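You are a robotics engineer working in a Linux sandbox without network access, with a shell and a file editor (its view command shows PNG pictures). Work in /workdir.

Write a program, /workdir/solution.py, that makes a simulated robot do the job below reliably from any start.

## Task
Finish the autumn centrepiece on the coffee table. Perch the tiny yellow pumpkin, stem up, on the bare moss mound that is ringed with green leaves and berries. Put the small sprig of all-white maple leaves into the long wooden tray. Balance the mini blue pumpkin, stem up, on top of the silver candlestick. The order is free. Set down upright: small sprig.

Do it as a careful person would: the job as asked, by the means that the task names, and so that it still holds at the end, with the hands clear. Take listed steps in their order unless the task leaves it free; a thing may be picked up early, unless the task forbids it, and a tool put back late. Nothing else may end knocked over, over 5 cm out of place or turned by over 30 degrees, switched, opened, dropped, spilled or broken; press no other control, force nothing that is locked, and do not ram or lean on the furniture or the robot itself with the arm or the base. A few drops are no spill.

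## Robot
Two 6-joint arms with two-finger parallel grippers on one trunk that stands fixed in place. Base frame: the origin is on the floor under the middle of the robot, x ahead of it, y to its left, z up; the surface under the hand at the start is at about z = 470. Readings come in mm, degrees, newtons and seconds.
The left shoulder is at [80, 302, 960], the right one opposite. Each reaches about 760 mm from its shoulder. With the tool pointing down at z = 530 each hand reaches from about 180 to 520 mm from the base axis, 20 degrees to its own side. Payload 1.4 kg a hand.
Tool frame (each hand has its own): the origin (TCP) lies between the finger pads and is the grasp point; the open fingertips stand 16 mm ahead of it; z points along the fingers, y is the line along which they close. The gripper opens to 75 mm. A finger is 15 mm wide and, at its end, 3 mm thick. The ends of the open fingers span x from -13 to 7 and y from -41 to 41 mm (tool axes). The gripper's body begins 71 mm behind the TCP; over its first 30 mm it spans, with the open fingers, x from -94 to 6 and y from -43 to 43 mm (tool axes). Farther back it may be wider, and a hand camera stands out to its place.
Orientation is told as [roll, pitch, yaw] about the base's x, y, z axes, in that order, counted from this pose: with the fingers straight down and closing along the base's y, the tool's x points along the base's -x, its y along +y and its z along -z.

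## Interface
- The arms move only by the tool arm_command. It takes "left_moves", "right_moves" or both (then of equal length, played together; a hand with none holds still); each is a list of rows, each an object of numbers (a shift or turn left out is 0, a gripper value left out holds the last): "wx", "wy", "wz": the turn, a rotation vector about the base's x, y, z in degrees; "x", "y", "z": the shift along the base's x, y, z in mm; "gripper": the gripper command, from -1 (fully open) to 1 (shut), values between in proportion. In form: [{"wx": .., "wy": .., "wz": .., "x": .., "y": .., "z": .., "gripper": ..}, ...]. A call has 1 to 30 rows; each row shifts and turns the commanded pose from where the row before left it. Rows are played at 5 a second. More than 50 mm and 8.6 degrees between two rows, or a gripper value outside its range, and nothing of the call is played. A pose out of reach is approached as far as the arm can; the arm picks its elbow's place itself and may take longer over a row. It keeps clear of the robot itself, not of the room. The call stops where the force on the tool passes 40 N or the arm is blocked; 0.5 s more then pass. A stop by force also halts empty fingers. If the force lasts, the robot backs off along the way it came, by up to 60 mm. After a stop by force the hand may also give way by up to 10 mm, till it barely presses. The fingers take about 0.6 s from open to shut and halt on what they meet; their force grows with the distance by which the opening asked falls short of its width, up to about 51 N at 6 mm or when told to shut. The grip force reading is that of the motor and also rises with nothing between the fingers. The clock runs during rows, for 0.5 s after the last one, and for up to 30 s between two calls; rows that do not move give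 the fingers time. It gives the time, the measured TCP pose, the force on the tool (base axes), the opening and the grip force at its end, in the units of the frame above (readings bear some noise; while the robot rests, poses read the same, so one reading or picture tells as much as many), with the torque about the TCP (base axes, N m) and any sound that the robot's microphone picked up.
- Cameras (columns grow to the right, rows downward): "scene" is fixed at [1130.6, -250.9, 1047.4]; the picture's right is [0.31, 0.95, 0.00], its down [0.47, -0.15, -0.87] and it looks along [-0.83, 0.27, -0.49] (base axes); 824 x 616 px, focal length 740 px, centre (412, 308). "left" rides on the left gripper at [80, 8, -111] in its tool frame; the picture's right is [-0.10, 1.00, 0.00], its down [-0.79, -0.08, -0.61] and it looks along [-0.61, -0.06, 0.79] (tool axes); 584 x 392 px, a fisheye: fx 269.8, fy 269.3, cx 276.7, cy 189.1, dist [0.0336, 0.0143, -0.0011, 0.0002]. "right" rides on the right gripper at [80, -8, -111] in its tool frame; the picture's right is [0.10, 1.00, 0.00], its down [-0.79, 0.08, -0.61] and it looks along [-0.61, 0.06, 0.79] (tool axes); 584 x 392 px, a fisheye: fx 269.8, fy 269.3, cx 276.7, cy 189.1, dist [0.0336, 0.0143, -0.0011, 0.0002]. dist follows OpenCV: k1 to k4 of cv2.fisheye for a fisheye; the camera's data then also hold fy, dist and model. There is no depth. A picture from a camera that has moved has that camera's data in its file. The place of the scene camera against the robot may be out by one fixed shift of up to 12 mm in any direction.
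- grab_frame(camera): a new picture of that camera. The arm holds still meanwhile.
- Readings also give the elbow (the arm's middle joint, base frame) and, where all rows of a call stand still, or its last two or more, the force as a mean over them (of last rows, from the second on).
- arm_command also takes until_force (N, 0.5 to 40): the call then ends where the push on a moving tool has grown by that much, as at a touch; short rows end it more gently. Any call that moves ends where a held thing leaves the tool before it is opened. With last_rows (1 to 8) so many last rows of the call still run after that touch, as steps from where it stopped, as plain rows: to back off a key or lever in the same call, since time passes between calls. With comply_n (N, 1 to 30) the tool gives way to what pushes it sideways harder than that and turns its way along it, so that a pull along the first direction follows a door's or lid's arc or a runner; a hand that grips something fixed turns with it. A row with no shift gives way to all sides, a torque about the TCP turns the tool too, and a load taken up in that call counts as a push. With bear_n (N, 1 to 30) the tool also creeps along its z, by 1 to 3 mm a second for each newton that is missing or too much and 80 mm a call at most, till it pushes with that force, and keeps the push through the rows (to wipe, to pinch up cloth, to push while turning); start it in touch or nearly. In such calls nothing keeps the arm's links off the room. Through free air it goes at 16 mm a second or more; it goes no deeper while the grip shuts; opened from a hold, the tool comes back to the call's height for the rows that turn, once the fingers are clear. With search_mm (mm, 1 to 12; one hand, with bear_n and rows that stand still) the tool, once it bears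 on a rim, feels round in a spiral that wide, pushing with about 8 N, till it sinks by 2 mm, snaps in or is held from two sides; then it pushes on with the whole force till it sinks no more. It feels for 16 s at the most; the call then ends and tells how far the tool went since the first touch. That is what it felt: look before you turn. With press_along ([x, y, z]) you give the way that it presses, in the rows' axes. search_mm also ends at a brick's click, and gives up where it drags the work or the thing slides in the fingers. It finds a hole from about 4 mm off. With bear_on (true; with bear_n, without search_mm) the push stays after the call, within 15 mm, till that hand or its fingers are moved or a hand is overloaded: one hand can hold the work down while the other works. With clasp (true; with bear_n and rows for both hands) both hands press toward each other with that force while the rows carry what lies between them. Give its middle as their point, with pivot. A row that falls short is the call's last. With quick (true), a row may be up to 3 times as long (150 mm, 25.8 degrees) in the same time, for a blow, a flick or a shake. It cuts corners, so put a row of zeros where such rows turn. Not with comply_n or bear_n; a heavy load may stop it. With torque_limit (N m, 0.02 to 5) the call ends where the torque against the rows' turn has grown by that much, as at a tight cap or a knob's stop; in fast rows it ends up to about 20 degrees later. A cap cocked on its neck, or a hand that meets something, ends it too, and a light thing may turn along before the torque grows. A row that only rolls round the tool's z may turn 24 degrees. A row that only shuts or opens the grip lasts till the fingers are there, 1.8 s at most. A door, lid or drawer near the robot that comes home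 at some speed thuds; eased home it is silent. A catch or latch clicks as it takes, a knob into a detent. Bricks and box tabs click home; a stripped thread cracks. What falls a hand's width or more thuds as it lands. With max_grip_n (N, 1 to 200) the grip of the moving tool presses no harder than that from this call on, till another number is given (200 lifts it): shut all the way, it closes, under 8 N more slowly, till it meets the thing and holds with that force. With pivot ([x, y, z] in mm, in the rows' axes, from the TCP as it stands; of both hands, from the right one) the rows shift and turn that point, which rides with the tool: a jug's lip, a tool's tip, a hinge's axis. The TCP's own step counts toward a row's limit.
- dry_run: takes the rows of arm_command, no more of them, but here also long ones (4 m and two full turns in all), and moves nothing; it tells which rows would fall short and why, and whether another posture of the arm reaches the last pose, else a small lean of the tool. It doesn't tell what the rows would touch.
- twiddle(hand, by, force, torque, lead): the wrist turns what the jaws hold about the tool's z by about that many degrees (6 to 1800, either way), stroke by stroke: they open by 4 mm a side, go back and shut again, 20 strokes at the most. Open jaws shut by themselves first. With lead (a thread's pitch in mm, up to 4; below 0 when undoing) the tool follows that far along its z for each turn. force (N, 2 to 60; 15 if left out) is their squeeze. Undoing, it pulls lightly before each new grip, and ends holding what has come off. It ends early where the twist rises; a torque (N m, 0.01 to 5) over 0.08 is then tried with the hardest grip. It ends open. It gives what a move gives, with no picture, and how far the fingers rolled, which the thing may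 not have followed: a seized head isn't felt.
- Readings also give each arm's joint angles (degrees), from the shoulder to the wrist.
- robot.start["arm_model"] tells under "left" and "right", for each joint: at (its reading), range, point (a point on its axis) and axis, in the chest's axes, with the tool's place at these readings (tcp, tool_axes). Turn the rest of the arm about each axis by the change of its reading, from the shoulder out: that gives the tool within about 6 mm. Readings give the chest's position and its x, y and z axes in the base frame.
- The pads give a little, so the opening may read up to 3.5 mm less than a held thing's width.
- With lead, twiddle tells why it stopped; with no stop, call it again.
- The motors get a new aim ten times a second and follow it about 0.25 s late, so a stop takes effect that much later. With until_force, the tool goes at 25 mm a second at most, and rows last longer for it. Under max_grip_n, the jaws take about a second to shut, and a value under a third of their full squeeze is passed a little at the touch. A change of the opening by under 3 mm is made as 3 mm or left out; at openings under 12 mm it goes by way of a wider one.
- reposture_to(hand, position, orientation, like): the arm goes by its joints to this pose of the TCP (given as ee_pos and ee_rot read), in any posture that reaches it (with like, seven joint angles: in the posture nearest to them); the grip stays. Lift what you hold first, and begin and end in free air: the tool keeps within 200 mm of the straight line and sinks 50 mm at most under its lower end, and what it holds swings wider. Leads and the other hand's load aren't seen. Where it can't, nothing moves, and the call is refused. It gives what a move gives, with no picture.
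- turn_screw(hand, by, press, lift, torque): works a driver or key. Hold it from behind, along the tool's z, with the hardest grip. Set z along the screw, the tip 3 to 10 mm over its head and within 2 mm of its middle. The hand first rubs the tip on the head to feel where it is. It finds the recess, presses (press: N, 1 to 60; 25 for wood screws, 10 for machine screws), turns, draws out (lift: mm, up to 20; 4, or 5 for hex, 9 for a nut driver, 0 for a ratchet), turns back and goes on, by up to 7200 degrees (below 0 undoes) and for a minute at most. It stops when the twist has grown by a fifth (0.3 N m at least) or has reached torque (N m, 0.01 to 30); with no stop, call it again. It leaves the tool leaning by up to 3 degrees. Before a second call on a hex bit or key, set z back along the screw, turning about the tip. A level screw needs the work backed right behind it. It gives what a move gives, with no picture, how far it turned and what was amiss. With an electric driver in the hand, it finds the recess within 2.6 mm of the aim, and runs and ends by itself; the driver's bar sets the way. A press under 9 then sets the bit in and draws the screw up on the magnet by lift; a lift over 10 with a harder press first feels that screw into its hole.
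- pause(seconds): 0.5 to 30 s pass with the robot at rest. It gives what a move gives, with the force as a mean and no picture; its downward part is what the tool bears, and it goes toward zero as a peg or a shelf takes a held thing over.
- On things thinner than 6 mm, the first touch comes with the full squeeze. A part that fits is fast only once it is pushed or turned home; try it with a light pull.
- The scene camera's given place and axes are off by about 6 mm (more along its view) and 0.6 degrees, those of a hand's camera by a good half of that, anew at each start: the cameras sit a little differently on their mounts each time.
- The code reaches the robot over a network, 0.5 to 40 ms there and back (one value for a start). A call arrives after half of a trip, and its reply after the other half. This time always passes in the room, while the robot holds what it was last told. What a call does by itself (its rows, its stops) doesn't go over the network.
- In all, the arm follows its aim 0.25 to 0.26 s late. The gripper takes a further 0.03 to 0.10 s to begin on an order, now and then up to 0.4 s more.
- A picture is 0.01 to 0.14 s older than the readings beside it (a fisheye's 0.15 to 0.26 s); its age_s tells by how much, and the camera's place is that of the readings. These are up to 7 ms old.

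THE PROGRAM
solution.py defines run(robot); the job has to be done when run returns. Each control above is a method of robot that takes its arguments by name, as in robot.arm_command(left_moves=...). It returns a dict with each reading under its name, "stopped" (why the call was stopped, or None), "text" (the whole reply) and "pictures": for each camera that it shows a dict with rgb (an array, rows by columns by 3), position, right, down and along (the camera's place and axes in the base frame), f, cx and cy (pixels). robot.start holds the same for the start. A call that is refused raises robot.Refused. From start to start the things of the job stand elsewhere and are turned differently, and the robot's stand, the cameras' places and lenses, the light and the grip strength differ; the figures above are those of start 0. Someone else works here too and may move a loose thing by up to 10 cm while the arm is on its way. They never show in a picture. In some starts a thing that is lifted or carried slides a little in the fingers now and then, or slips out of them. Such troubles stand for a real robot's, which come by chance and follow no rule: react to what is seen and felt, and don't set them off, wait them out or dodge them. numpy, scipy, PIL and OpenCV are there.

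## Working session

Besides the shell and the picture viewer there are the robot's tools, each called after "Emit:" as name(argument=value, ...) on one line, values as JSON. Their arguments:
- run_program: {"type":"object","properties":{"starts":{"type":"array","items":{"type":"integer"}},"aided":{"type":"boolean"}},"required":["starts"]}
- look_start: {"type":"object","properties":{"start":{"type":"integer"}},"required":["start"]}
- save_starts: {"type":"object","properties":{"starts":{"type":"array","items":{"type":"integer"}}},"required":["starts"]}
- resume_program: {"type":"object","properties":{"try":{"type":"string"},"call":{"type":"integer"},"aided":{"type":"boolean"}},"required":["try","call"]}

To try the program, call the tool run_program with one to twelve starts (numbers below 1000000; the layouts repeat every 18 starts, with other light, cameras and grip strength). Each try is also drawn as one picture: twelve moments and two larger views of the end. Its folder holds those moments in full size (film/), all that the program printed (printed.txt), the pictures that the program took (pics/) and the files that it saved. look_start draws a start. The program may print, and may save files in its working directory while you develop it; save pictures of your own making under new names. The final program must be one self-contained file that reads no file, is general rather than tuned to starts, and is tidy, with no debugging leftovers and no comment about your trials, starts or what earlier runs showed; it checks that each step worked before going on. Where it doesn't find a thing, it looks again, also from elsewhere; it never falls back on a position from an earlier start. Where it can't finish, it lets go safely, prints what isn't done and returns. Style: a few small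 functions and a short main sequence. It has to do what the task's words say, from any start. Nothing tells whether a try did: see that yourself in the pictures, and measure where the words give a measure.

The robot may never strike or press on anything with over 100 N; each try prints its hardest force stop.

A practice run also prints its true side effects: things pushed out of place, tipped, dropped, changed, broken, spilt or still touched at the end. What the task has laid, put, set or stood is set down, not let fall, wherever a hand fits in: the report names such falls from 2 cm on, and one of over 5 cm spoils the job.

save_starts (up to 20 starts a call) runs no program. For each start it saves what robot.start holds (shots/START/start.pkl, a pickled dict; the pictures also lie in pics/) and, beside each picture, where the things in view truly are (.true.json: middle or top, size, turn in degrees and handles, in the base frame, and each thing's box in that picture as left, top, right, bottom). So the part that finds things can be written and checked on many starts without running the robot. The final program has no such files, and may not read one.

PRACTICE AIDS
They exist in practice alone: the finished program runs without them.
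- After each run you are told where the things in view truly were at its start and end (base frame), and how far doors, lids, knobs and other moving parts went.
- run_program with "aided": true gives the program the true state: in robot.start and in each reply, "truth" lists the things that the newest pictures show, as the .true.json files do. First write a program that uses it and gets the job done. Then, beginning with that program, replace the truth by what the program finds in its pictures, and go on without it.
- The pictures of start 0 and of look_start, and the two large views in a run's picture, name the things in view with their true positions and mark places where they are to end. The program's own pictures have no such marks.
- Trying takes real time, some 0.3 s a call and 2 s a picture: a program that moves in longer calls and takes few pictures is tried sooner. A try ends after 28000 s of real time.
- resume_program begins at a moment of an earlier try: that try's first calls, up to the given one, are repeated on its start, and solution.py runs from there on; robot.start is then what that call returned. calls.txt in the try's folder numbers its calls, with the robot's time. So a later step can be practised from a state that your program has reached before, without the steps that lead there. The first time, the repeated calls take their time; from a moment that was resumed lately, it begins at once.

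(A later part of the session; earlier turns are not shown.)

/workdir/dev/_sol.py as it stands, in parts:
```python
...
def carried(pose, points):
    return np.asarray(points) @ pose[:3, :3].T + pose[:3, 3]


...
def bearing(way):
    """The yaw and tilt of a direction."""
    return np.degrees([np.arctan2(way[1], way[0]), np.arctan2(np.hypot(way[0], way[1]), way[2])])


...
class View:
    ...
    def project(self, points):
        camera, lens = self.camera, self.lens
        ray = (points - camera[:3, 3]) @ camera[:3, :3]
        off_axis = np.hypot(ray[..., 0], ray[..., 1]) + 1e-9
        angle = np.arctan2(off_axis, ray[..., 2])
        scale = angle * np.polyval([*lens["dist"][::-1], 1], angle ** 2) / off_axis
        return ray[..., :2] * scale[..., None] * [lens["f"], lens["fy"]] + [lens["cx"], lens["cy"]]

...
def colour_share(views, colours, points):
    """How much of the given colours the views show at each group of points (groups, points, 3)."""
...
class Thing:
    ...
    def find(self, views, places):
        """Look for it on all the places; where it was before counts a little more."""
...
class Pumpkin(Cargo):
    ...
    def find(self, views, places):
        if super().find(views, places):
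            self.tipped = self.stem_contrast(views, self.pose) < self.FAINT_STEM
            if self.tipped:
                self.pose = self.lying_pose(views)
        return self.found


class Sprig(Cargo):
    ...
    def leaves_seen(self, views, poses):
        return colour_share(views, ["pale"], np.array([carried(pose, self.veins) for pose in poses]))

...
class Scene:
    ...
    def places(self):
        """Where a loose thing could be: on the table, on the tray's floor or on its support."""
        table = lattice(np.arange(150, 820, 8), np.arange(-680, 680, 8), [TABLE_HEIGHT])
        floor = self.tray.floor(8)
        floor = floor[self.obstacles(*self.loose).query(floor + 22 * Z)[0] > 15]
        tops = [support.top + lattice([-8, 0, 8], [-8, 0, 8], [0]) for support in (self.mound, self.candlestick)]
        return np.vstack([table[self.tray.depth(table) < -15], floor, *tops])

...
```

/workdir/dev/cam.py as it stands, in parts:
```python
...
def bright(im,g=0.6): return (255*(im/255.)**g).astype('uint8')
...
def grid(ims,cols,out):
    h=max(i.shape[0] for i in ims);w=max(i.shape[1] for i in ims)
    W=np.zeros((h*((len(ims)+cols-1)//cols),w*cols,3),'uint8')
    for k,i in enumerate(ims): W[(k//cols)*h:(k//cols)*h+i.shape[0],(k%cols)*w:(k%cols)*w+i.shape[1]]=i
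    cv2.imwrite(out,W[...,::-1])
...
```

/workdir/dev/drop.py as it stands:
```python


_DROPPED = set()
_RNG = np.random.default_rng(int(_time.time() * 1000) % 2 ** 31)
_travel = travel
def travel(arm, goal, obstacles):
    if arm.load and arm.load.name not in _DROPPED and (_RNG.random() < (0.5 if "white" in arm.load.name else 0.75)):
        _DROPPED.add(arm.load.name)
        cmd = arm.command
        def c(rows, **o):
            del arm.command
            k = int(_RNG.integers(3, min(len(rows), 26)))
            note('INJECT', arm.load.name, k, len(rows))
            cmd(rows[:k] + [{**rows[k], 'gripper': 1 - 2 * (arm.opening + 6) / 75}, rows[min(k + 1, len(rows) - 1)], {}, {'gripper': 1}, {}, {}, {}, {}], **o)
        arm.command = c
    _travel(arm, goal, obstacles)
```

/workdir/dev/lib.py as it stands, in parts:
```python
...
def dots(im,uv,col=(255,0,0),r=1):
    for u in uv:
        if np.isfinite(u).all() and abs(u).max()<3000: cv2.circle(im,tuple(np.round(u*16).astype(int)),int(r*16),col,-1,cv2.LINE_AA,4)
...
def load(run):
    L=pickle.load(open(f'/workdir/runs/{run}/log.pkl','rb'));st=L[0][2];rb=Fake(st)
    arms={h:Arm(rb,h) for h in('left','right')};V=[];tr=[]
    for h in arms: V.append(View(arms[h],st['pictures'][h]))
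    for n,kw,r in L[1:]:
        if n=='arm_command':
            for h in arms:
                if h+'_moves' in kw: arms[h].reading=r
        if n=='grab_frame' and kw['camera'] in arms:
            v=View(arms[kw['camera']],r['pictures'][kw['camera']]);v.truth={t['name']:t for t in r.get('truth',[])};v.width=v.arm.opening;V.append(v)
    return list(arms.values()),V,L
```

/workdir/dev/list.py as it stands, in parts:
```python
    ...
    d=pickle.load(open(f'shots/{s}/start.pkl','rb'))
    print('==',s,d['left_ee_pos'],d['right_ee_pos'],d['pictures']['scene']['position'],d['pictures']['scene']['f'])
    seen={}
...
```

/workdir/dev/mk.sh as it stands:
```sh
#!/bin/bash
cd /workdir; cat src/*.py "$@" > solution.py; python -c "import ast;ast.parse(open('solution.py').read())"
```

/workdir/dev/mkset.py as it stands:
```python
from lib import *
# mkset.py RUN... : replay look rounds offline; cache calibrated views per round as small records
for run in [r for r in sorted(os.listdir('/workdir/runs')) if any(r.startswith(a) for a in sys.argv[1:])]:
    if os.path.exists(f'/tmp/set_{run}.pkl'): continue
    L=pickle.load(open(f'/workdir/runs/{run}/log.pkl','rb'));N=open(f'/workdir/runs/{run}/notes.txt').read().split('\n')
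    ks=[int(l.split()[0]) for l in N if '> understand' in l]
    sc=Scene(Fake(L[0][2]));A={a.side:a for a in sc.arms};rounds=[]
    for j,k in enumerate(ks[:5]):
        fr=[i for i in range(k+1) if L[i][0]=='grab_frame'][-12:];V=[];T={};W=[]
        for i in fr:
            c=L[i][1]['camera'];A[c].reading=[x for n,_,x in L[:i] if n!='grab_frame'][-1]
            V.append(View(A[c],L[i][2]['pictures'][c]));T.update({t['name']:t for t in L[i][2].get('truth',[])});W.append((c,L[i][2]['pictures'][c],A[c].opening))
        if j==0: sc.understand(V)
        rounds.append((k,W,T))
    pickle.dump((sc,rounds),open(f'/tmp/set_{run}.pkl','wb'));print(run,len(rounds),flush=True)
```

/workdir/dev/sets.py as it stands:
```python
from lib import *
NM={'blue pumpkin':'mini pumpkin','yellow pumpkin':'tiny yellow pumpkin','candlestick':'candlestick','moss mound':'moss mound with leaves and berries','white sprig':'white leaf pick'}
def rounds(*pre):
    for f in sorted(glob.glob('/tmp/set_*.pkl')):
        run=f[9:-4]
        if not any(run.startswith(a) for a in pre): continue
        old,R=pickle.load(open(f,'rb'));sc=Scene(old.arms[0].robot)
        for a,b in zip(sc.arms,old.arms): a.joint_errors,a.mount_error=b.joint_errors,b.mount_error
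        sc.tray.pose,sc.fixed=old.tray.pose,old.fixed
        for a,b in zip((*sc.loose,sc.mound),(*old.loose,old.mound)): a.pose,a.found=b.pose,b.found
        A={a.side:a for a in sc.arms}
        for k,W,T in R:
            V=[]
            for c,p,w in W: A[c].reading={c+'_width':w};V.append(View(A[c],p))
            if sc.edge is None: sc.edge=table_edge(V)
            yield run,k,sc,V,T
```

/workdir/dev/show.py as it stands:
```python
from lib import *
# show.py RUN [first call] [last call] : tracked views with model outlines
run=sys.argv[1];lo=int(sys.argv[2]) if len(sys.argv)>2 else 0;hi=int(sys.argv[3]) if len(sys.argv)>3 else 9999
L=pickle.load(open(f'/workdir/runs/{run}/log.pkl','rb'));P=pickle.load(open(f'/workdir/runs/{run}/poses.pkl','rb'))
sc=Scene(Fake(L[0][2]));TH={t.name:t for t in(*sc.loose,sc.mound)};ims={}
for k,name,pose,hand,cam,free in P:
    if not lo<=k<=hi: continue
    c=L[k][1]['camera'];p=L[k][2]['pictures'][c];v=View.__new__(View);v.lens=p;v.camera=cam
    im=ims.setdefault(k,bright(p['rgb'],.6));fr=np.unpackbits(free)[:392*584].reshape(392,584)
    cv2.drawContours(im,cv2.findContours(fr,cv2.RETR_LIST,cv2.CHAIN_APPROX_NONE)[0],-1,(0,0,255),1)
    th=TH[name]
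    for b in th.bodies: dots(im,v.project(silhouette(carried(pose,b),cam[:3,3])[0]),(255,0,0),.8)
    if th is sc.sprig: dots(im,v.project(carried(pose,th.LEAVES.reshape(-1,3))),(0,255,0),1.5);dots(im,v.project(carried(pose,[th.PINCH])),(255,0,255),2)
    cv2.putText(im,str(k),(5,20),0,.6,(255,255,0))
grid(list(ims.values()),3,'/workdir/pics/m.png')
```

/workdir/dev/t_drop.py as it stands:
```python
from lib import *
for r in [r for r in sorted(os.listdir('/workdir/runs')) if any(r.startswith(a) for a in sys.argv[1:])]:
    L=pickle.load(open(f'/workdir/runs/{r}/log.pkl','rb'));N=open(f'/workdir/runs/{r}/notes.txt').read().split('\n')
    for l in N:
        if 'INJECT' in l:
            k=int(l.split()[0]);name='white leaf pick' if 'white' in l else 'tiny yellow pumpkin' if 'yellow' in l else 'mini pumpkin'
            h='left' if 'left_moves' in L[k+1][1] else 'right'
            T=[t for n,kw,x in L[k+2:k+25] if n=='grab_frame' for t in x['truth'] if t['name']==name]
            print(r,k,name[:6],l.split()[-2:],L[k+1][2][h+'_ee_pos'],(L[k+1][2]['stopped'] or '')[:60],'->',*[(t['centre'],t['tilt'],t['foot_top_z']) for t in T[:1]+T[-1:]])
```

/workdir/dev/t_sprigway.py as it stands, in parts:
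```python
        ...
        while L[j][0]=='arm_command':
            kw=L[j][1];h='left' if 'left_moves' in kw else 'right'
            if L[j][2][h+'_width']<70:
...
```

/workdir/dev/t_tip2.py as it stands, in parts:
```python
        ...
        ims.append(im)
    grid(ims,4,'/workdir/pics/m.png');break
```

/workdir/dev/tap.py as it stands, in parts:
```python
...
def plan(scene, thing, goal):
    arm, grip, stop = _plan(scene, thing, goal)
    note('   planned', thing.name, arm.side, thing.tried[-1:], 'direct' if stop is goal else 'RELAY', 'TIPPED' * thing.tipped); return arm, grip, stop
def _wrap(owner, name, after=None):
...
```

Emit:
run_program(starts=[109,110,112,114,115,120], aided=true)

```text
start 109: the program ran to its end; ended at 114 s after 55 calls; force stops 0; side effects: none; picture: runs/018_start109/film.png
truly, at the start (base frame, mm): tiny yellow pumpkin middle [307.0, 287.0, 494.0], turned -11.0 degrees; moss mound with leaves and berries middle [579.0, 272.0, 538.0], turned -90.0 degrees; white leaf pick middle [388.0, 111.0, 530.0], turned -97.0 degrees; mini pumpkin middle [411.0, -27.0, 500.0], turned 39.0 degrees; candlestick middle [347.0, -208.0, 540.0], turned 23.0 degrees; small mint pumpkin middle [579.0, -145.0, 567.0], turned -90.0 degrees; pine cone middle [501.0, -56.0, 497.0], turned -40.0 degrees; pine cone middle [512.0, -97.0, 502.0], turned 10.0 degrees; pearl pumpkin middle [569.0, -22.0, 548.0], turned -90.0 degrees; pine cone middle [502.0, 17.0, 499.0], turned -90.0 degrees; pine cone middle [515.0, -197.0, 502.0], turned 60.0 degrees; large acorn middle [500.0, 242.0, 491.0], turned 53.0 degrees; pine cone middle [512.0, 188.0, 502.0], turned -90.0 degrees; pine cone middle [515.0, 58.0, 502.0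], turned -40.0 degrees; low moss mound with white leaves middle [589.0, -143.0, 541.0], turned -90.0 degrees; pine cone middle [511.0, 301.0, 502.0], turned 160.0 degrees
truly, at the end (base frame, mm): tiny yellow pumpkin middle [307.0, 287.0, 494.0], turned -11.0 degrees; moss mound with leaves and berries middle [579.0, 272.0, 538.0], turned -90.0 degrees; white leaf pick middle [575.0, 122.0, 538.0], turned -15.0 degrees; mini pumpkin middle [411.0, -27.0, 500.0], turned 39.0 degrees; candlestick middle [347.0, -208.0, 540.0], turned 23.0 degrees; pine cone middle [512.0, 188.0, 502.0], turned -90.0 degrees; pine cone middle [515.0, 58.0, 502.0], turned -40.0 degrees; large acorn middle [500.0, 242.0, 491.0], turned 53.0 degrees; pine cone middle [655.0, 198.0, 502.0], turned 0.0 degrees; pine cone middle [502.0, 17.0, 499.0], turned -90.0 degrees; pine cone middle [511.0, 301.0, 502.0], turned 160.0 degrees; pearl pumpkin middle [569.0, -22.0, 548.0], turned -90.0 degrees; pine cone middle [656.0, 24.0, 502.0], turned 100.0 degrees; centrepiece tray middle [581.0, -12.0, 492.0], turned -90.0 degrees; pine cone middle [656.0, 305.0, 502.0], turned 50.0 degrees; pine cone middle [501.0, -56.0, 497.0], turned -40.0 degrees
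TypeError: can't multiply sequence by non-int of type 'numpy.bool'

start 110: the program ran to its end; ended at 118 s after 57 calls; force stops 0; side effects: none; picture: runs/018_start110/film.png
truly, at the start (base frame, mm): tiny yellow pumpkin middle [456.0, 236.0, 494.0], turned -114.0 degrees; moss mound with leaves and berries middle [579.0, 108.0, 538.0], turned -90.0 degrees; white leaf pick middle [358.0, -64.0, 530.0], turned -35.0 degrees; mini pumpkin middle [422.0, -177.0, 500.0], turned -101.0 degrees; candlestick middle [332.0, -339.0, 540.0], turned 20.0 degrees; pine cone middle [511.0, 137.0, 502.0], turned 160.0 degrees; small mint pumpkin middle [579.0, -309.0, 567.0], turned -90.0 degrees; pearl pumpkin middle [569.0, -187.0, 548.0], turned -90.0 degrees; large acorn middle [500.0, 78.0, 491.0], turned 53.0 degrees; pine cone middle [501.0, -220.0, 497.0], turned -40.0 degrees; pine cone middle [502.0, -147.0, 499.0], turned -90.0 degrees; pine cone middle [512.0, -262.0, 502.0], turned 10.0 degrees; pine cone middle [512.0, 24.0, 502.0], turned -90.0 degrees; pine cone middle [515.0, -106.0, 502.0], turned -40.0 degrees; pine cone middle [515.0, -361.0, 502.0], turned 60.0 degrees; low moss mound with white leaves middle [589.0, -307.0, 541.0], turned -90.0 degrees
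truly, at the end (base frame, mm): tiny yellow pumpkin middle [456.0, 236.0, 494.0], turned -114.0 degrees; moss mound with leaves and berries middle [579.0, 108.0, 538.0], turned -90.0 degrees; white leaf pick middle [567.0, -45.0, 538.0], turned -26.0 degrees; mini pumpkin middle [422.0, -177.0, 500.0], turned -101.0 degrees; candlestick middle [332.0, -339.0, 540.0], turned 20.0 degrees; pine cone middle [512.0, 24.0, 502.0], turned -90.0 degrees; large acorn middle [500.0, 78.0, 491.0], turned 53.0 degrees; pine cone middle [515.0, -106.0, 502.0], turned -40.0 degrees; pine cone middle [511.0, 137.0, 502.0], turned 160.0 degrees; pine cone middle [502.0, -147.0, 499.0], turned -90.0 degrees; pine cone middle [655.0, 34.0, 502.0], turned 0.0 degrees; pearl pumpkin middle [569.0, -187.0, 548.0], turned -90.0 degrees; pine cone middle [656.0, 141.0, 502.0], turned 50.0 degrees; centrepiece tray middle [581.0, -176.0, 492.0], turned -90.0 degrees; pine cone middle [656.0, -140.0, 502.0], turned 100.0 degrees; pine cone middle [501.0, -220.0, 497.0], turned -40.0 degrees
TypeError: can't multiply sequence by non-int of type 'numpy.bool'

start 112: the program ran to its end; ended at 141 s after 57 calls; force stops 0; side effects: none; picture: runs/018_start112/film.png
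truly, at the start (base frame, mm): tiny yellow pumpkin middle [396.0, 319.0, 494.0], turned 39.0 degrees; moss mound with leaves and berries middle [615.0, 219.0, 538.0], turned -90.0 degrees; white leaf pick middle [421.0, 130.0, 530.0], turned 140.0 degrees; centre tray top [617.0, -65.0, 478.0], turned -90.0 degrees; mini pumpkin middle [384.0, -27.0, 500.0], turned -66.0 degrees; candlestick middle [409.0, -269.0, 540.0], turned -23.0 degrees; small mint pumpkin middle [615.0, -198.0, 567.0], turned -90.0 degrees; pine cone middle [548.0, -150.0, 502.0], turned 10.0 degrees; pine cone middle [537.0, -109.0, 497.0], turned -40.0 degrees; pearl pumpkin middle [605.0, -75.0, 548.0], turned -90.0 degrees; pine cone middle [551.0, -250.0, 502.0], turned 60.0 degrees; large acorn middle [536.0, 189.0, 491.0], turned 53.0 degrees; pine cone middle [547.0, 248.0, 502.0], turned 160.0 degrees; pine cone middle [538.0, -36.0, 499.0], turned -90.0 degrees; low moss mound with white leaves middle [625.0, -196.0, 541.0], turned -90.0 degrees; large acorn middle [540.0, -312.0, 491.0], turned 127.0 degrees
truly, at the end (base frame, mm): tiny yellow pumpkin middle [396.0, 319.0, 494.0], turned 39.0 degrees; moss mound with leaves and berries middle [615.0, 219.0, 538.0], turned -90.0 degrees; white leaf pick middle [438.0, 184.0, 530.0], turned 147.0 degrees; centre tray top [617.0, -65.0, 478.0], turned -90.0 degrees; mini pumpkin middle [384.0, -27.0, 500.0], turned -66.0 degrees; candlestick middle [409.0, -269.0, 540.0], turned -23.0 degrees; pine cone middle [547.0, 248.0, 502.0], turned 160.0 degrees; large acorn middle [536.0, 189.0, 491.0], turned 53.0 degrees; pine cone middle [548.0, 135.0, 502.0], turned -90.0 degrees; pine cone middle [692.0, 252.0, 502.0], turned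 50.0 degrees; pine cone middle [691.0, 145.0, 502.0], turned 0.0 degrees; pine cone middle [551.0, 5.0, 502.0], turned -40.0 degrees; pine cone middle [556.0, -370.0, 502.0], turned 110.0 degrees; large acorn middle [540.0, -312.0, 491.0], turned 127.0 degrees; pine cone middle [538.0, -36.0, 499.0], turned -90.0 degrees
Trouble: the white sprig is not where it should be.
TypeError: can't multiply sequence by non-int of type 'numpy.bool'

start 114: the program ran to its end; ended at 164 s after 72 calls; force stops 0; side effects: white leaf pick tipped; white leaf pick was dropped, not set down; picture: runs/018_start114/film.png
truly, at the start (base frame, mm): tiny yellow pumpkin middle [366.0, 237.0, 494.0], turned -132.0 degrees; moss mound with leaves and berries middle [634.0, 169.0, 538.0], turned -90.0 degrees; white leaf pick middle [337.0, 71.0, 530.0], turned 116.0 degrees; mini pumpkin middle [456.0, -82.0, 500.0], turned -38.0 degrees; candlestick middle [333.0, -184.0, 540.0], turned 118.0 degrees; large acorn middle [555.0, 139.0, 491.0], turned 53.0 degrees; pine cone middle [566.0, 198.0, 502.0], turned 160.0 degrees; pine cone middle [567.0, 85.0, 502.0], turned -90.0 degrees; pine cone middle [556.0, -159.0, 497.0], turned -40.0 degrees; small mint pumpkin middle [634.0, -248.0, 567.0], turned -90.0 degrees; pine cone middle [567.0, -201.0, 502.0], turned 10.0 degrees; pine cone middle [557.0, -86.0, 499.0], turned -90.0 degrees; pearl pumpkin middle [624.0, -126.0, 548.0], turned -90.0 degrees; pine cone middle [570.0, -45.0, 502.0], turned -40.0 degrees
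truly, at the end (base frame, mm): tiny yellow pumpkin middle [366.0, 237.0, 494.0], turned -132.0 degrees; moss mound with leaves and berries middle [634.0, 169.0, 538.0], turned -90.0 degrees; white leaf pick middle [377.0, 158.0, 489.0], turned 167.0 degrees; centre tray top [636.0, -115.0, 478.0], turned -90.0 degrees; mini pumpkin middle [456.0, -82.0, 500.0], turned -38.0 degrees; candlestick middle [333.0, -184.0, 540.0], turned 118.0 degrees; pine cone middle [566.0, 198.0, 502.0], turned 160.0 degrees; large acorn middle [555.0, 139.0, 491.0], turned 53.0 degrees; pine cone middle [567.0, 85.0, 502.0], turned -90.0 degrees; pine cone middle [711.0, 202.0, 502.0], turned 50.0 degrees; pine cone middle [710.0, 95.0, 502.0], turned 0.0 degrees; pine cone middle [575.0, -420.0, 502.0], turned 110.0 degrees; large acorn middle [559.0, -362.0, 491.0], turned 127.0 degrees
Trouble: the white sprig slipped out of the fingers.
TypeError: can't multiply sequence by non-int of type 'numpy.bool'

start 115: the program ran to its end; ended at 123 s after 59 calls; force stops 0; side effects: none; picture: runs/018_start115/film.png
truly, at the start (base frame, mm): tiny yellow pumpkin middle [429.0, 336.0, 494.0], turned -94.0 degrees; moss mound with leaves and berries middle [629.0, 308.0, 538.0], turned -90.0 degrees; white leaf pick middle [338.0, 189.0, 530.0], turned 86.0 degrees; centre tray top [631.0, 24.0, 478.0], turned -90.0 degrees; mini pumpkin middle [362.0, 38.0, 500.0], turned -19.0 degrees; candlestick middle [433.0, -166.0, 540.0], turned -115.0 degrees; small mint pumpkin middle [629.0, -109.0, 567.0], turned -90.0 degrees; pine cone middle [562.0, -61.0, 502.0], turned 10.0 degrees; pine cone middle [551.0, -20.0, 497.0], turned -40.0 degrees; pine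 cone middle [565.0, -161.0, 502.0], turned 60.0 degrees; pearl pumpkin middle [619.0, 14.0, 548.0], turned -90.0 degrees; pine cone middle [552.0, 53.0, 499.0], turned -90.0 degrees; large acorn middle [554.0, -223.0, 491.0], turned 127.0 degrees; low moss mound with white leaves middle [639.0, -107.0, 541.0], turned -90.0 degrees; pine cone middle [565.0, 94.0, 502.0], turned -40.0 degrees; pine cone middle [570.0, -281.0, 502.0], turned 110.0 degrees
truly, at the end (base frame, mm): tiny yellow pumpkin middle [429.0, 336.0, 494.0], turned -94.0 degrees; moss mound with leaves and berries middle [629.0, 308.0, 538.0], turned -90.0 degrees; white leaf pick middle [622.0, -231.0, 538.0], turned 22.0 degrees; centre tray top [631.0, 24.0, 478.0], turned -90.0 degrees; mini pumpkin middle [362.0, 38.0, 500.0], turned -19.0 degrees; candlestick middle [433.0, -166.0, 540.0], turned -115.0 degrees; large acorn middle [554.0, -223.0, 491.0], turned 127.0 degrees; pine cone middle [570.0, -281.0, 502.0], turned 110.0 degrees; pine cone middle [565.0, -161.0, 502.0], turned 60.0 degrees; small mint pumpkin middle [629.0, -109.0, 567.0], turned -90.0 degrees; low moss mound with white leaves middle [639.0, -107.0, 541.0], turned -90.0 degrees; pine cone middle [698.0, -285.0, 502.0], turned -50.0 degrees; pine cone middle [705.0, -166.0, 502.0], turned -100.0 degrees; pine cone middle [562.0, -61.0, 502.0], turned 10.0 degrees; pine cone middle [551.0, -20.0, 497.0], turned -40.0 degrees; pearl pumpkin middle [619.0, 14.0, 548.0], turned -90.0 degrees
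TypeError: can't multiply sequence by non-int of type 'numpy.bool'

start 120: the program ran to its end; ended at 162 s after 74 calls; force stops 0; side effects: white leaf pick tipped; picture: runs/018_start120/film.png
truly, at the start (base frame, mm): tiny yellow pumpkin middle [391.0, 307.0, 494.0], turned -62.0 degrees; moss mound with leaves and berries middle [546.0, 219.0, 538.0], turned -90.0 degrees; white leaf pick middle [344.0, 37.0, 530.0], turned -156.0 degrees; centre tray top [548.0, -65.0, 478.0], turned -90.0 degrees; mini pumpkin middle [337.0, -103.0, 500.0], turned -70.0 degrees; candlestick middle [327.0, -321.0, 540.0], turned 98.0 degrees; pine cone middle [479.0, 135.0, 502.0], turned -90.0 degrees; large acorn middle [467.0, 189.0, 491.0], turned 53.0 degrees; pine cone middle [478.0, 248.0, 502.0], turned 160.0 degrees; small mint pumpkin middle [546.0, -198.0, 567.0], turned -90.0 degrees; pine cone middle [482.0, 5.0, 502.0], turned -40.0 degrees; pine cone middle [469.0, -36.0, 499.0], turned -90.0 degrees; pearl pumpkin middle [536.0, -76.0, 548.0], turned -90.0 degrees; pine cone middle [622.0, 145.0, 502.0], turned 0.0 degrees; pine cone middle [479.0, -151.0, 502.0], turned 10.0 degrees; pine cone middle [468.0, -109.0, 497.0], turned -40.0 degrees
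truly, at the end (base frame, mm): tiny yellow pumpkin middle [391.0, 307.0, 494.0], turned -62.0 degrees; moss mound with leaves and berries middle [546.0, 219.0, 538.0], turned -90.0 degrees; white leaf pick middle [390.0, -23.0, 512.0], turned -126.0 degrees; centre tray top [548.0, -65.0, 478.0], turned -90.0 degrees; mini pumpkin middle [337.0, -103.0, 500.0], turned -70.0 degrees; candlestick middle [327.0, -321.0, 540.0], turned 98.0 degrees; pine cone middle [478.0, 248.0, 502.0], turned 160.0 degrees; large acorn middle [467.0, 189.0, 491.0], turned 53.0 degrees; pine cone middle [623.0, 252.0, 502.0], turned 50.0 degrees; pine cone middle [479.0, 135.0, 502.0], turned -90.0 degrees; pine cone middle [622.0, 145.0, 502.0], turned 0.0 degrees; pine cone middle [487.0, -370.0, 502.0], turned 110.0 degrees; pine cone middle [482.0, 5.0, 502.0], turned -40.0 degrees; large acorn middle [471.0, -312.0, 491.0], turned 127.0 degrees; pine cone middle [469.0, -36.0, 499.0], turned -90.0 degrees; pine cone middle [482.0, -250.0, 502.0], turned 60.0 degrees
Trouble: the white sprig slipped out of the fingers.
TypeError: can't multiply sequence by non-int of type 'numpy.bool'
```

```bash
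cd /workdir; sed -i "s/'TIPPED' \* thing.tipped/'TIPPED' if thing.tipped else ''/" dev/tap.py; dev/mk.sh dev/tap.py dev/drop.py; cd dev; python t_drop.py 018; python - <<'E'
from lib import *
for r in ('018_start120','018_start114'):
    L=pickle.load(open(f'/workdir/runs/{r}/log.pkl','rb'))
    print([t for n,k,x in L[-3:] for t in x.get('truth',[]) if t['name']=='white leaf pick'][-1:])
E
grep -h "sprig" ../runs/018_start1{20,14}/notes.txt | grep True
```

```text
018_start114 43 white  ['11', '39'] [376.8, 28.4, 772.4]  -> ([377.0, 158.0, 489.0], 107, [431.0, 546.0]) ([377.0, 158.0, 489.0], 107, [431.0, 546.0])
018_start120 45 white  ['3', '39'] [368.8, 49.9, 676.9]  -> ([390.0, -23.0, 512.0], 84, [446.0, 578.0]) ([390.0, -23.0, 512.0], 84, [446.0, 578.0])
[{'name': 'white leaf pick', 'centre': [390.0, -23.0, 512.0], 'size': [127.0, 78.0, 123.0], 'yaw': -126.0, 'tilt': 84, 'foot_top_z': [446.0, 578.0]}]
[{'name': 'white leaf pick', 'centre': [377.0, 158.0, 489.0], 'size': [127.0, 78.0, 123.0], 'yaw': 167.0, 'tilt': 107, 'foot_top_z': [431.0, 546.0]}]
26    white sprig True [326.3  38.7 468.2] 0.77
74    white sprig True [329.3  13.  503.8] 0.61 TIPPED [-36.  90.]
26    white sprig True [333.5  75.3 471.2] 0.74
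72    white sprig True [358.4 100.9 505.8] 0.63 TIPPED [ 72. 105.]
```

Emit:
run_program(starts=[109,110,114,120], aided=true)

```text
start 109: the program ran to its end; ended at 458 s after 254 calls; force stops 0; side effects: none; picture: runs/019_start109/film.png
truly, at the start (base frame, mm): tiny yellow pumpkin middle [307.0, 287.0, 494.0], turned -11.0 degrees; moss mound with leaves and berries middle [579.0, 272.0, 538.0], turned -90.0 degrees; white leaf pick middle [388.0, 111.0, 530.0], turned -97.0 degrees; mini pumpkin middle [411.0, -27.0, 500.0], turned 39.0 degrees; candlestick middle [347.0, -208.0, 540.0], turned 23.0 degrees; small mint pumpkin middle [579.0, -145.0, 567.0], turned -90.0 degrees; pine cone middle [501.0, -56.0, 497.0], turned -40.0 degrees; pine cone middle [512.0, -97.0, 502.0], turned 10.0 degrees; pearl pumpkin middle [569.0, -22.0, 548.0], turned -90.0 degrees; pine cone middle [502.0, 17.0, 499.0], turned -90.0 degrees; pine cone middle [515.0, -197.0, 502.0], turned 60.0 degrees; large acorn middle [500.0, 242.0, 491.0], turned 53.0 degrees; pine cone middle [512.0, 188.0, 502.0], turned -90.0 degrees; pine cone middle [515.0, 58.0, 502.0], turned -40.0 degrees; low moss mound with white leaves middle [589.0, -143.0, 541.0], turned -90.0 degrees; pine cone middle [511.0, 301.0, 502.0], turned 160.0 degrees
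truly, at the end (base frame, mm): tiny yellow pumpkin middle [588.0, 264.0, 568.0], turned 122.0 degrees; moss mound with leaves and berries middle [579.0, 271.0, 538.0], turned -90.0 degrees; white leaf pick middle [572.0, 122.0, 538.0], turned -14.0 degrees; mini pumpkin middle [346.0, -208.0, 640.0], turned 20.0 degrees; candlestick middle [347.0, -208.0, 540.0], turned 24.0 degrees; pine cone middle [520.0, -317.0, 502.0], turned 110.0 degrees; pine cone middle [511.0, 301.0, 502.0], turned 160.0 degrees; large acorn middle [504.0, -259.0, 491.0], turned 127.0 degrees; large acorn middle [500.0, 242.0, 491.0], turned 53.0 degrees
Trouble: the yellow pumpkin slipped out of the fingers.
Trouble: the yellow pumpkin had fallen over and has to be looked at again.

start 110: the program ran to its end; ended at 936 s after 467 calls; force stops 0; side effects: yellow pumpkin tipped; yellow pumpkin was dropped, not set down; picture: runs/019_start110/film.png
truly, at the start (base frame, mm): tiny yellow pumpkin middle [456.0, 236.0, 494.0], turned -114.0 degrees; moss mound with leaves and berries middle [579.0, 108.0, 538.0], turned -90.0 degrees; white leaf pick middle [358.0, -64.0, 530.0], turned -35.0 degrees; mini pumpkin middle [422.0, -177.0, 500.0], turned -101.0 degrees; candlestick middle [332.0, -339.0, 540.0], turned 20.0 degrees; pine cone middle [511.0, 137.0, 502.0], turned 160.0 degrees; small mint pumpkin middle [579.0, -309.0, 567.0], turned -90.0 degrees; pearl pumpkin middle [569.0, -187.0, 548.0], turned -90.0 degrees; large acorn middle [500.0, 78.0, 491.0], turned 53.0 degrees; pine cone middle [501.0, -220.0, 497.0], turned -40.0 degrees; pine cone middle [502.0, -147.0, 499.0], turned -90.0 degrees; pine cone middle [512.0, -262.0, 502.0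], turned 10.0 degrees; pine cone middle [512.0, 24.0, 502.0], turned -90.0 degrees; pine cone middle [515.0, -106.0, 502.0], turned -40.0 degrees; pine cone middle [515.0, -361.0, 502.0], turned 60.0 degrees; low moss mound with white leaves middle [589.0, -307.0, 541.0], turned -90.0 degrees
truly, at the end (base frame, mm): tiny yellow pumpkin middle [569.0, 126.0, 502.0], turned -162.0 degrees; moss mound with leaves and berries middle [606.0, 81.0, 538.0], turned -112.0 degrees; white leaf pick middle [583.0, -74.0, 538.0], turned 30.0 degrees; mini pumpkin middle [329.0, -341.0, 640.0], turned -139.0 degrees; candlestick middle [332.0, -339.0, 540.0], turned 20.0 degrees; large acorn middle [501.0, -441.0, 491.0], turned 127.0 degrees; pine cone middle [514.0, -499.0, 502.0], turned 108.0 degrees; pine cone middle [514.0, -379.0, 502.0], turned 58.0 degrees; small mint pumpkin middle [580.0, -329.0, 567.0], turned -92.0 degrees; pine cone middle [515.0, -280.0, 502.0], turned 8.0 degrees; low moss mound with white leaves middle [590.0, -328.0, 541.0], turned -92.0 degrees; pine cone middle [505.0, -238.0, 497.0], turned -42.0 degrees
Trouble: the white sprig slipped out of the fingers.
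Trouble: the yellow pumpkin slipped out of the fingers.
Trouble: the yellow pumpkin is not where it should be.
Trouble: the left arm did not get where it was sent.
Trouble: the left arm did not get where it was sent.
Trouble: the blue pumpkin slipped out of the fingers.
Trouble: the yellow pumpkin was not found.
Trouble: the yellow pumpkin was not found.
Trouble: the yellow pumpkin was not found.
Trouble: the yellow pumpkin was not found.
Trouble: the yellow pumpkin was not found.
Trouble: the yellow pumpkin was not found.
Trouble: the yellow pumpkin was not found.
Not done: the yellow pumpkin is not on the moss mound.

start 114: the program ran to its end; ended at 615 s after 321 calls; force stops 0; side effects: none; picture: runs/019_start114/film.png
truly, at the start (base frame, mm): tiny yellow pumpkin middle [366.0, 237.0, 494.0], turned -132.0 degrees; moss mound with leaves and berries middle [634.0, 169.0, 538.0], turned -90.0 degrees; white leaf pick middle [337.0, 71.0, 530.0], turned 116.0 degrees; mini pumpkin middle [456.0, -82.0, 500.0], turned -38.0 degrees; candlestick middle [333.0, -184.0, 540.0], turned 118.0 degrees; large acorn middle [555.0, 139.0, 491.0], turned 53.0 degrees; pine cone middle [566.0, 198.0, 502.0], turned 160.0 degrees; pine cone middle [567.0, 85.0, 502.0], turned -90.0 degrees; pine cone middle [556.0, -159.0, 497.0], turned -40.0 degrees; small mint pumpkin middle [634.0, -248.0, 567.0], turned -90.0 degrees; pine cone middle [567.0, -201.0, 502.0], turned 10.0 degrees; pine cone middle [557.0, -86.0, 499.0], turned -90.0 degrees; pearl pumpkin middle [624.0, -126.0, 548.0], turned -90.0 degrees; pine cone middle [570.0, -45.0, 502.0], turned -40.0 degrees
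truly, at the end (base frame, mm): tiny yellow pumpkin middle [643.0, 163.0, 568.0], turned -147.0 degrees; moss mound with leaves and berries middle [635.0, 169.0, 538.0], turned -91.0 degrees; white leaf pick middle [621.0, -370.0, 538.0], turned 67.0 degrees; mini pumpkin middle [335.0, -181.0, 640.0], turned -8.0 degrees; candlestick middle [333.0, -184.0, 540.0], turned 118.0 degrees; pine cone middle [575.0, -420.0, 502.0], turned 110.0 degrees; large acorn middle [559.0, -362.0, 491.0], turned 127.0 degrees; pine cone middle [570.0, -300.0, 502.0], turned 60.0 degrees
Trouble: the white sprig is not where it should be.
Trouble: the white sprig slipped out of the fingers.
Trouble: the yellow pumpkin slipped out of the fingers.
Trouble: the blue pumpkin slipped out of the fingers.

start 120: the program ran to its end; ended at 879 s after 443 calls; force stops 0; side effects: yellow pumpkin tipped; yellow pumpkin on the floor; yellow pumpkin was dropped, not set down; picture: runs/019_start120/film.png
truly, at the start (base frame, mm): tiny yellow pumpkin middle [391.0, 307.0, 494.0], turned -62.0 degrees; moss mound with leaves and berries middle [546.0, 219.0, 538.0], turned -90.0 degrees; white leaf pick middle [344.0, 37.0, 530.0], turned -156.0 degrees; centre tray top [548.0, -65.0, 478.0], turned -90.0 degrees; mini pumpkin middle [337.0, -103.0, 500.0], turned -70.0 degrees; candlestick middle [327.0, -321.0, 540.0], turned 98.0 degrees; pine cone middle [479.0, 135.0, 502.0], turned -90.0 degrees; large acorn middle [467.0, 189.0, 491.0], turned 53.0 degrees; pine cone middle [478.0, 248.0, 502.0], turned 160.0 degrees; small mint pumpkin middle [546.0, -198.0, 567.0], turned -90.0 degrees; pine cone middle [482.0, 5.0, 502.0], turned -40.0 degrees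; pine cone middle [469.0, -36.0, 499.0], turned -90.0 degrees; pearl pumpkin middle [536.0, -76.0, 548.0], turned -90.0 degrees; pine cone middle [622.0, 145.0, 502.0], turned 0.0 degrees; pine cone middle [479.0, -151.0, 502.0], turned 10.0 degrees; pine cone middle [468.0, -109.0, 497.0], turned -40.0 degrees
truly, at the end (base frame, mm): tiny yellow pumpkin middle [266.0, 103.0, 31.0], turned 3.0 degrees; moss mound with leaves and berries middle [546.0, 219.0, 538.0], turned -90.0 degrees; white leaf pick middle [539.0, -318.0, 538.0], turned 122.0 degrees; centre tray top [548.0, -65.0, 478.0], turned -90.0 degrees; mini pumpkin middle [326.0, -324.0, 640.0], turned -158.0 degrees; candlestick middle [327.0, -321.0, 540.0], turned 98.0 degrees; pine cone middle [487.0, -370.0, 502.0], turned 110.0 degrees; large acorn middle [471.0, -312.0, 491.0], turned 127.0 degrees; pine cone middle [478.0, 248.0, 502.0], turned 160.0 degrees; pine cone middle [482.0, -250.0, 502.0], turned 60.0 degrees; large acorn middle [467.0, 189.0, 491.0], turned 53.0 degrees
Trouble: the yellow pumpkin slipped out of the fingers.
Trouble: the yellow pumpkin was not found.
Trouble: the white sprig was not found.
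Trouble: the yellow pumpkin was not found.
Trouble: the blue pumpkin slipped out of the fingers.
Trouble: the white sprig was not found.
Trouble: the blue pumpkin is not where it should be.
Trouble: the yellow pumpkin was not found.
Trouble: the white sprig was not found.
Trouble: the yellow pumpkin was not found.
Trouble: the yellow pumpkin was not found.
Trouble: the white sprig was not found.
Not done: the white sprig is not in the tray.
Not done: the yellow pumpkin is not on the moss mound.
```

```bash
cd /workdir/dev; python t_drop.py 019 | cut -c1-190; sed -n '/INJECT yellow/,$p' ../runs/019_start110/notes.txt | grep -v "tray\|candle\|sprig\|blue\|back_off" | head -42 | cut -c1-150; grep "sprig" ../runs/019_start120/notes.txt | cut -c1-120 | tail -14
```

```text
019_start109 70 tiny y ['12', '31'] [400.7, 284.2, 590.8]  -> ([359.0, 350.0, 495.0], 85, [457.0, 532.0]) ([359.0, 350.0, 495.0], 85, [457.0, 532.0])
019_start110 38 white  ['23', '25'] [535.5, -26.0, 633.2]  -> ([562.0, -39.0, 538.0], 0, [477.0, 600.0]) ([562.0, -39.0, 538.0], 0, [477.0, 600.0])
019_start110 116 tiny y ['20', '25'] [573.8, 111.0, 621.1]  -> ([539.0, 147.0, 515.0], 77, [475.0, 555.0]) ([539.0, 147.0, 515.0], 77, [475.0, 555.0])
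019_start110 232 mini p ['10', '19'] [384.8, -285.1, 648.6]  -> ([401.0, -260.0, 500.0], 0, [470.0, 529.0]) ([401.0, -260.0, 500.0], 0, [470.0, 529.0])
019_start114 75 white  ['3', '36'] [418.8, -13.3, 676.5]  -> ([407.0, 22.0, 530.0], 0, [469.0, 592.0]) ([407.0, 22.0, 530.0], 0, [469.0, 592.0])
019_start114 149 tiny y ['15', '32'] [498.2, 212.2, 580.6]  -> ([483.0, 213.0, 494.0], 0, [470.0, 518.0]) ([483.0, 213.0, 494.0], 0, [470.0, 518.0])
019_start114 229 mini p ['4', '22'] [444.2, -91.5, 579.4]  -> ([454.0, -84.0, 500.0], 0, [470.0, 529.0]) ([454.0, -84.0, 500.0], 0, [470.0, 529.0])
019_start120 75 tiny y ['10', '21'] [455.2, 274.3, 599.8]  -> ([266.0, 103.0, 31.0], 79, [-6.0, 68.0]) ([266.0, 103.0, 31.0], 79, [-6.0, 68.0])
019_start120 203 mini p ['7', '21'] [356.6, -165.2, 608.5]  -> ([354.0, -141.0, 500.0], 0, [470.0, 529.0]) ([354.0, -141.0, 500.0], 0, [470.0, 529.0])
116 INJECT yellow pumpkin 20 25
117 TROUBLE set_down the yellow pumpkin slipped out of the fingers
146 > understand
146    yellow pumpkin True [524.5 151.2 516.1] 0.77 TIPPED [-58.8 103.3]
146    moss mound True [579.1  90.5 473.5] 0.80
146    planned yellow pumpkin left [np.int64(6)] RELAY TIPPED
146 > pick_up yellow pumpkin left
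149   track yellow pumpkin [526.9 148.1 514.9] moved [ 2.3 -3.  -1.2] m 0.82 err [-12.1   1.1  39.9] tilt 77 w 64.6
151   track yellow pumpkin [527.8 145.8 513.6] moved [ 1.  -2.3 -1.3] m 0.35 err [-17.2  -1.2  48.6] tilt 87 w 64.6
153   track yellow pumpkin [532.7 145.4 501.5] moved [  4.9  -0.4 -12.1] m 0.45 err [-12.3  -1.6  36.5] tilt 87 w 64.6
155   track yellow pumpkin [532.7 145.4 501.5] moved [0. 0. 0.] m 0.23 err [-14.3  -1.6  36.5] tilt 87 w 64.5
155 TROUBLE pick_up the yellow pumpkin is not where it should be
183 > understand
183    yellow pumpkin True [547.5 114.4 500.7] 0.67 TIPPED [105.3  93.3]
183    moss mound True [585.1  84.8 474.8] 0.76
183    planned yellow pumpkin left [np.int64(11)] direct TIPPED
183 > pick_up yellow pumpkin left
186   track yellow pumpkin [548.5 117.9 500.2] moved [ 1.   3.5 -0.5] m 0.55 err [  1.5 -29.1  35.2] tilt 87 w 64.6
188   track yellow pumpkin [549.7 111.5 498.2] moved [ 1.2 -6.4 -1.9] m 0.65 err [  2.7 -35.5  33.2] tilt 87 w 64.6
190   track yellow pumpkin [550.6 106.6 497.3] moved [ 0.9 -4.9 -0.9] m 0.69 err [  2.6 -39.4  32.3] tilt 87 w 64.5
191 TROUBLE pick_up the left arm did not get where it was sent
219 > understand
219    yellow pumpkin False [550.6 106.6 497.3] 0.69 TIPPED [0. 0.]
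219    moss mound True [602.7  64.2 475.3] 0.74
232 > set_down right
233 SOUND ['heard: thud']
261 > understand
261    yellow pumpkin False [550.6 106.6 497.3] 0.69 TIPPED [0. 0.]
261    moss mound True [602.4  63.1 473.6] 0.84
275 > set_down right
283 > touch_down right
292   sank [  1.8  -0.4 -13.5  -0.1   0.3  -0. ] foot [ 321.1 -343.9  609.4] [1.8, -0.2, 0.3] [ -9.8  50.4 110.7   4.7   0.2   0.3]
323 > understand
323    yellow pumpkin False [550.6 106.6 497.3] 0.69 TIPPED [0. 0.]
323    moss mound True [603.1  63.  474.3] 0.72
351 > understand
351    yellow pumpkin False [550.6 106.6 497.3] 0.69 TIPPED [0. 0.]
351    moss mound True [604.2  63.2 475.3] 0.72
379 > understand
379    yellow pumpkin False [550.6 106.6 497.3] 0.69 TIPPED [0. 0.]
379    moss mound True [602.3  62.3 473.4] 0.83
407 > understand
35   track white sprig [330.1  43.8 472.4] moved [0.2 0.4 0.9] m 0.79 err [-8.3  8.8  2.4] tilt 0 w 43.7
37   track white sprig [329.7  43.8 473.8] moved [-0.4  0.   1.4] m 0.68 err [-8.6  8.8  3.8] tilt 0 w 43.7
62   track white sprig [ 531.2 -306.8  475.8] moved [-0.6  1.  -1.9] m 0.71 err [-5.   5.8 -2.2] tilt 0 w 44.5
105    white sprig True [ 525.6 -307.2  478.3] 0.49
133    white sprig False [ 526.2 -307.7  475.8] 0.51
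161    white sprig True [ 526.1 -307.7  476.6] 0.51
189    white sprig True [ 527.  -307.6  476.6] 0.50
232    white sprig False [ 528.1 -307.   476. ] 0.47
260    white sprig False [ 525.5 -307.2  475.6] 0.54
292    white sprig True [ 526.1 -308.8  476.9] 0.51
355    white sprig False [ 528.8 -306.9  475.8] 0.46
383    white sprig True [ 526.5 -310.7  475.3] 0.48
411    white sprig True [ 525.5 -306.7  479. ] 0.47
439    white sprig False [ 527.8 -307.6  476.4] 0.52
```

```bash
cd /workdir/dev; sed -i 's/ks\[:5\]/ks[:6]/' mkset.py; (python mkset.py 019_start110 & python mkset.py 019_start120; wait)
```

```text
019_start110 6
019_start120 6
```

```bash
cd /workdir/dev; cat > t_sprig2.py <<'E'
from sets import *
ims=[]
for run,k,sc,V,T in rounds('019_start120'):
    if k<100: continue
    th=sc.sprig;th.attempts=1;th.find(V,sc.places());p=th.pose
    print(k,th.leaves_seen(V,[p]),bearing(p[:3,0]),T['white leaf pick']['yaw'],np.round([colour_share([v],['pale'],carried(p,th.veins)) for v in V],2).tolist())
    if k==133:
      c=carried(p,50*Z)
      for v in V:
        u=v.project(c);s=int(270*110/np.linalg.norm(c-v.camera[:3,3]))
        if not(0<u[0]<584 and 0<u[1]<392):continue
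        for I in (bright(v.lens['rgb'],.6),(np.dstack([v.colours['pale'],v.colours['wood'],v.colours['sheen']])*255).astype(np.uint8)):
            im=cv2.resize(cv2.getRectSubPix(I,(2*s,2*s),tuple(u)),(220,220),interpolation=cv2.INTER_CUBIC)
            dots(im,(v.project(carried(p,th.veins))-u)*110/s+109.5,(255,255,0),1)
            ims.append(im)
grid(ims,6,'/workdir/pics/m.png')
E
python t_sprig2.py
```

```text
105 [0.5] [122.  90.] 122.0 [0.12, 0.0, 0.2, 0.7, 0.38, 0.22, 0.0, 0.47, 0.47, 0.56, 0.0, 0.64]
133 [0.3] [-2. 90.] 122.0 [0.25, 0.2, 0.0, 0.0, 0.21, 0.09, 0.0, 0.0, 0.0, 0.49, 0.0, 0.41]
161 [0.4] [-72.  90.] 122.0 [0.11, 0.04, 0.0, 0.11, 0.08, 0.11, 0.0, 0.63, 0.13, 0.72, 0.0, 0.46]
189 [0.4] [124.  90.] 122.0 [0.1, 0.0, 0.18, 0.62, 0.37, 0.26, 0.0, 0.45, 0.43, 0.56, 0.0, 0.55]
232 [0.3] [34. 90.] 122.0 [0.26, 0.13, 0.0, 0.0, 0.15, 0.13, 0.0, 0.0, 0.0, 0.45, 0.0, 0.43]
```

View /workdir/pics/m.png

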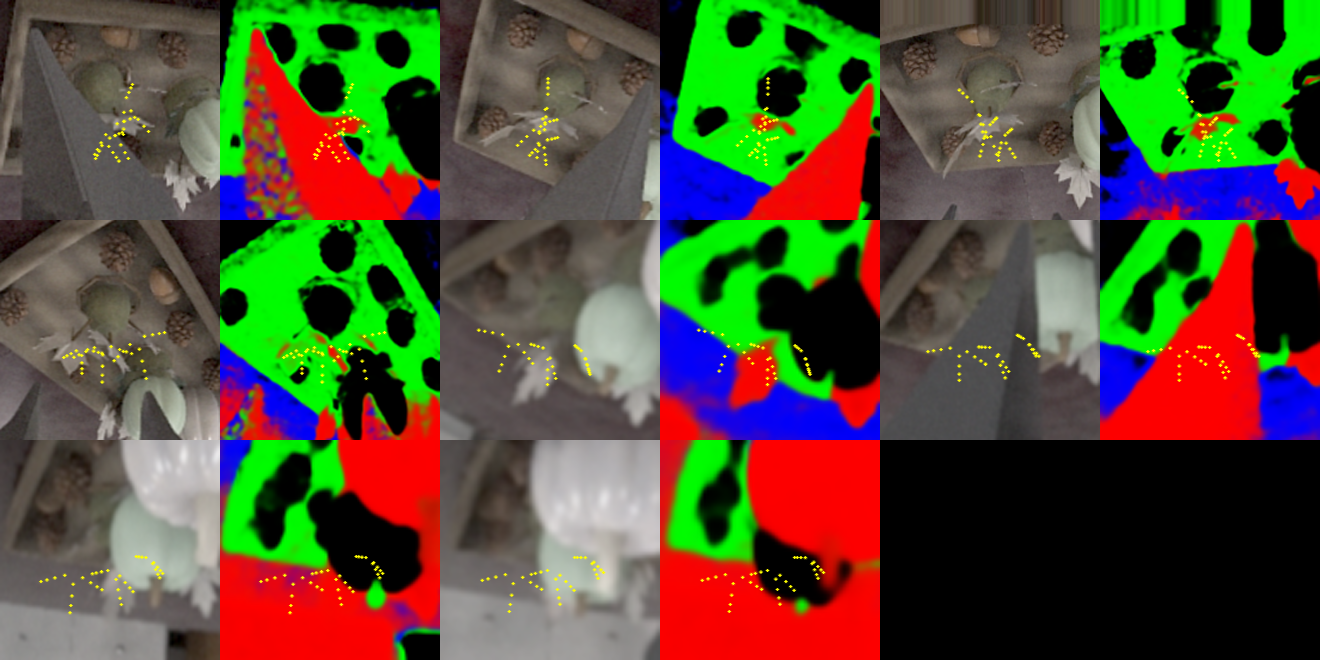

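```bash
cd /workdir/dev; python show.py 019_start110 149 191; python - <<'E'
from lib import *
L=pickle.load(open('/workdir/runs/019_start110/log.pkl','rb'))
prev=None
for k,(n,kw,r) in enumerate(L):
    if n=='arm_command' and 'left_moves' in kw:
        if 146<k<158 or 183<k<195:
            d=np.sum([[x.get(c,0) for c in 'xyz'] for x in kw['left_moves']],0)
            print(k,len(kw['left_moves']),r['left_ee_pos'],r['left_ee_rot'],'cmd',d,'got',np.subtract(r['left_ee_pos'],prev),r['left_ft_force'])
        prev=r['left_ee_pos']
    if n=='grab_frame' and (146<k<158 or 183<k<195): print('    ',[(t['centre'],t['yaw']) for t in r['truth'] if 'berries' in t['name']])
E
```

```text
147 20 [517.3, 175.2, 578.2] [1.2, -28.5, -59.3] cmd [  62.5 -251.7 -124.5] got [  62.1 -251.9 -123.7] [-3.7, 0.1, 3.5]
148 2 [517.5, 175.1, 578.6] [1.3, -28.5, -59.4] cmd [0 0 0] got [ 0.2 -0.1  0.4] [1.1, -0.6, 0.5]
     [([580.0, 106.0, 538.0], -89.0)]
150 5 [526.9, 165.1, 559.4] [1.4, -28.5, -59.3] cmd [  6.7 -11.2 -20.1] got [  9.4 -10.  -19.2] [-3.3, 0.8, 3.2]
     [([581.0, 104.0, 538.0], -90.0)]
152 5 [534.7, 148.7, 534.2] [1.5, -28.7, -59.4] cmd [  7.1 -15.  -25.9] got [  7.8 -16.4 -25.2] [-3.9, 0.9, 3.7]
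     [([582.0, 105.0, 538.0], -93.0)]
154 6 [552.9, 135.7, 511.5] [2.6, -29.8, -60.0] cmd [  8.9  -8.6 -30.8] got [ 18.2 -13.  -22.7] [-5.6, 1.3, 6.1]
     [([588.0, 102.0, 538.0], -105.0)]
156 13 [543.4, 140.0, 722.6] [1.0, -28.3, -59.0] cmd [  4.   -1.1 231.5] got [ -9.5   4.3 211.1] [3.0, -1.0, -2.2]
184 22 [530.4, 193.6, 554.7] [0.1, -42.0, -74.8] cmd [  82.8 -197.8 -149.5] got [  82.5 -196.2 -147.7] [-6.3, -0.6, 5.7]
185 2 [530.4, 193.4, 554.5] [0.1, -42.0, -74.8] cmd [0 0 0] got [ 0.  -0.2 -0.2] [-4.1, 0.7, 4.3]
     [([588.0, 102.0, 538.0], -105.0)]
187 4 [538.5, 182.2, 537.6] [1.3, -42.6, -75.7] cmd [  6.5  -9.9 -17.4] got [  8.1 -11.2 -16.9] [-4.6, 0.3, 4.5]
     [([588.0, 102.0, 538.0], -105.0)]
189 6 [553.4, 165.3, 523.8] [1.9, -42.2, -74.3] cmd [  5.4 -25.2 -22.6] got [ 14.9 -16.9 -13.8] [-6.1, 3.4, 8.0]
     [([589.0, 102.0, 538.0], -107.0)]
191 6 [577.3, 142.9, 521.1] [5.3, -43.5, -76.4] cmd [ -6.8 -25.9 -24.8] got [ 23.9 -22.4  -2.7] [-5.4, 7.6, 12.9]
192 13 [542.1, 132.2, 702.2] [1.1, -41.2, -75.4] cmd [  7.8  -1.3 223.8] got [-35.2 -10.7 181.1] [3.0, 0.7, -2.4]
194 21 [280.6, 482.7, 805.8] [0.7, 1.2, 19.9] cmd [-263.7  353.5   98.8] got [-261.5  350.5  103.6] [2.0, 1.2, -1.6]
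```

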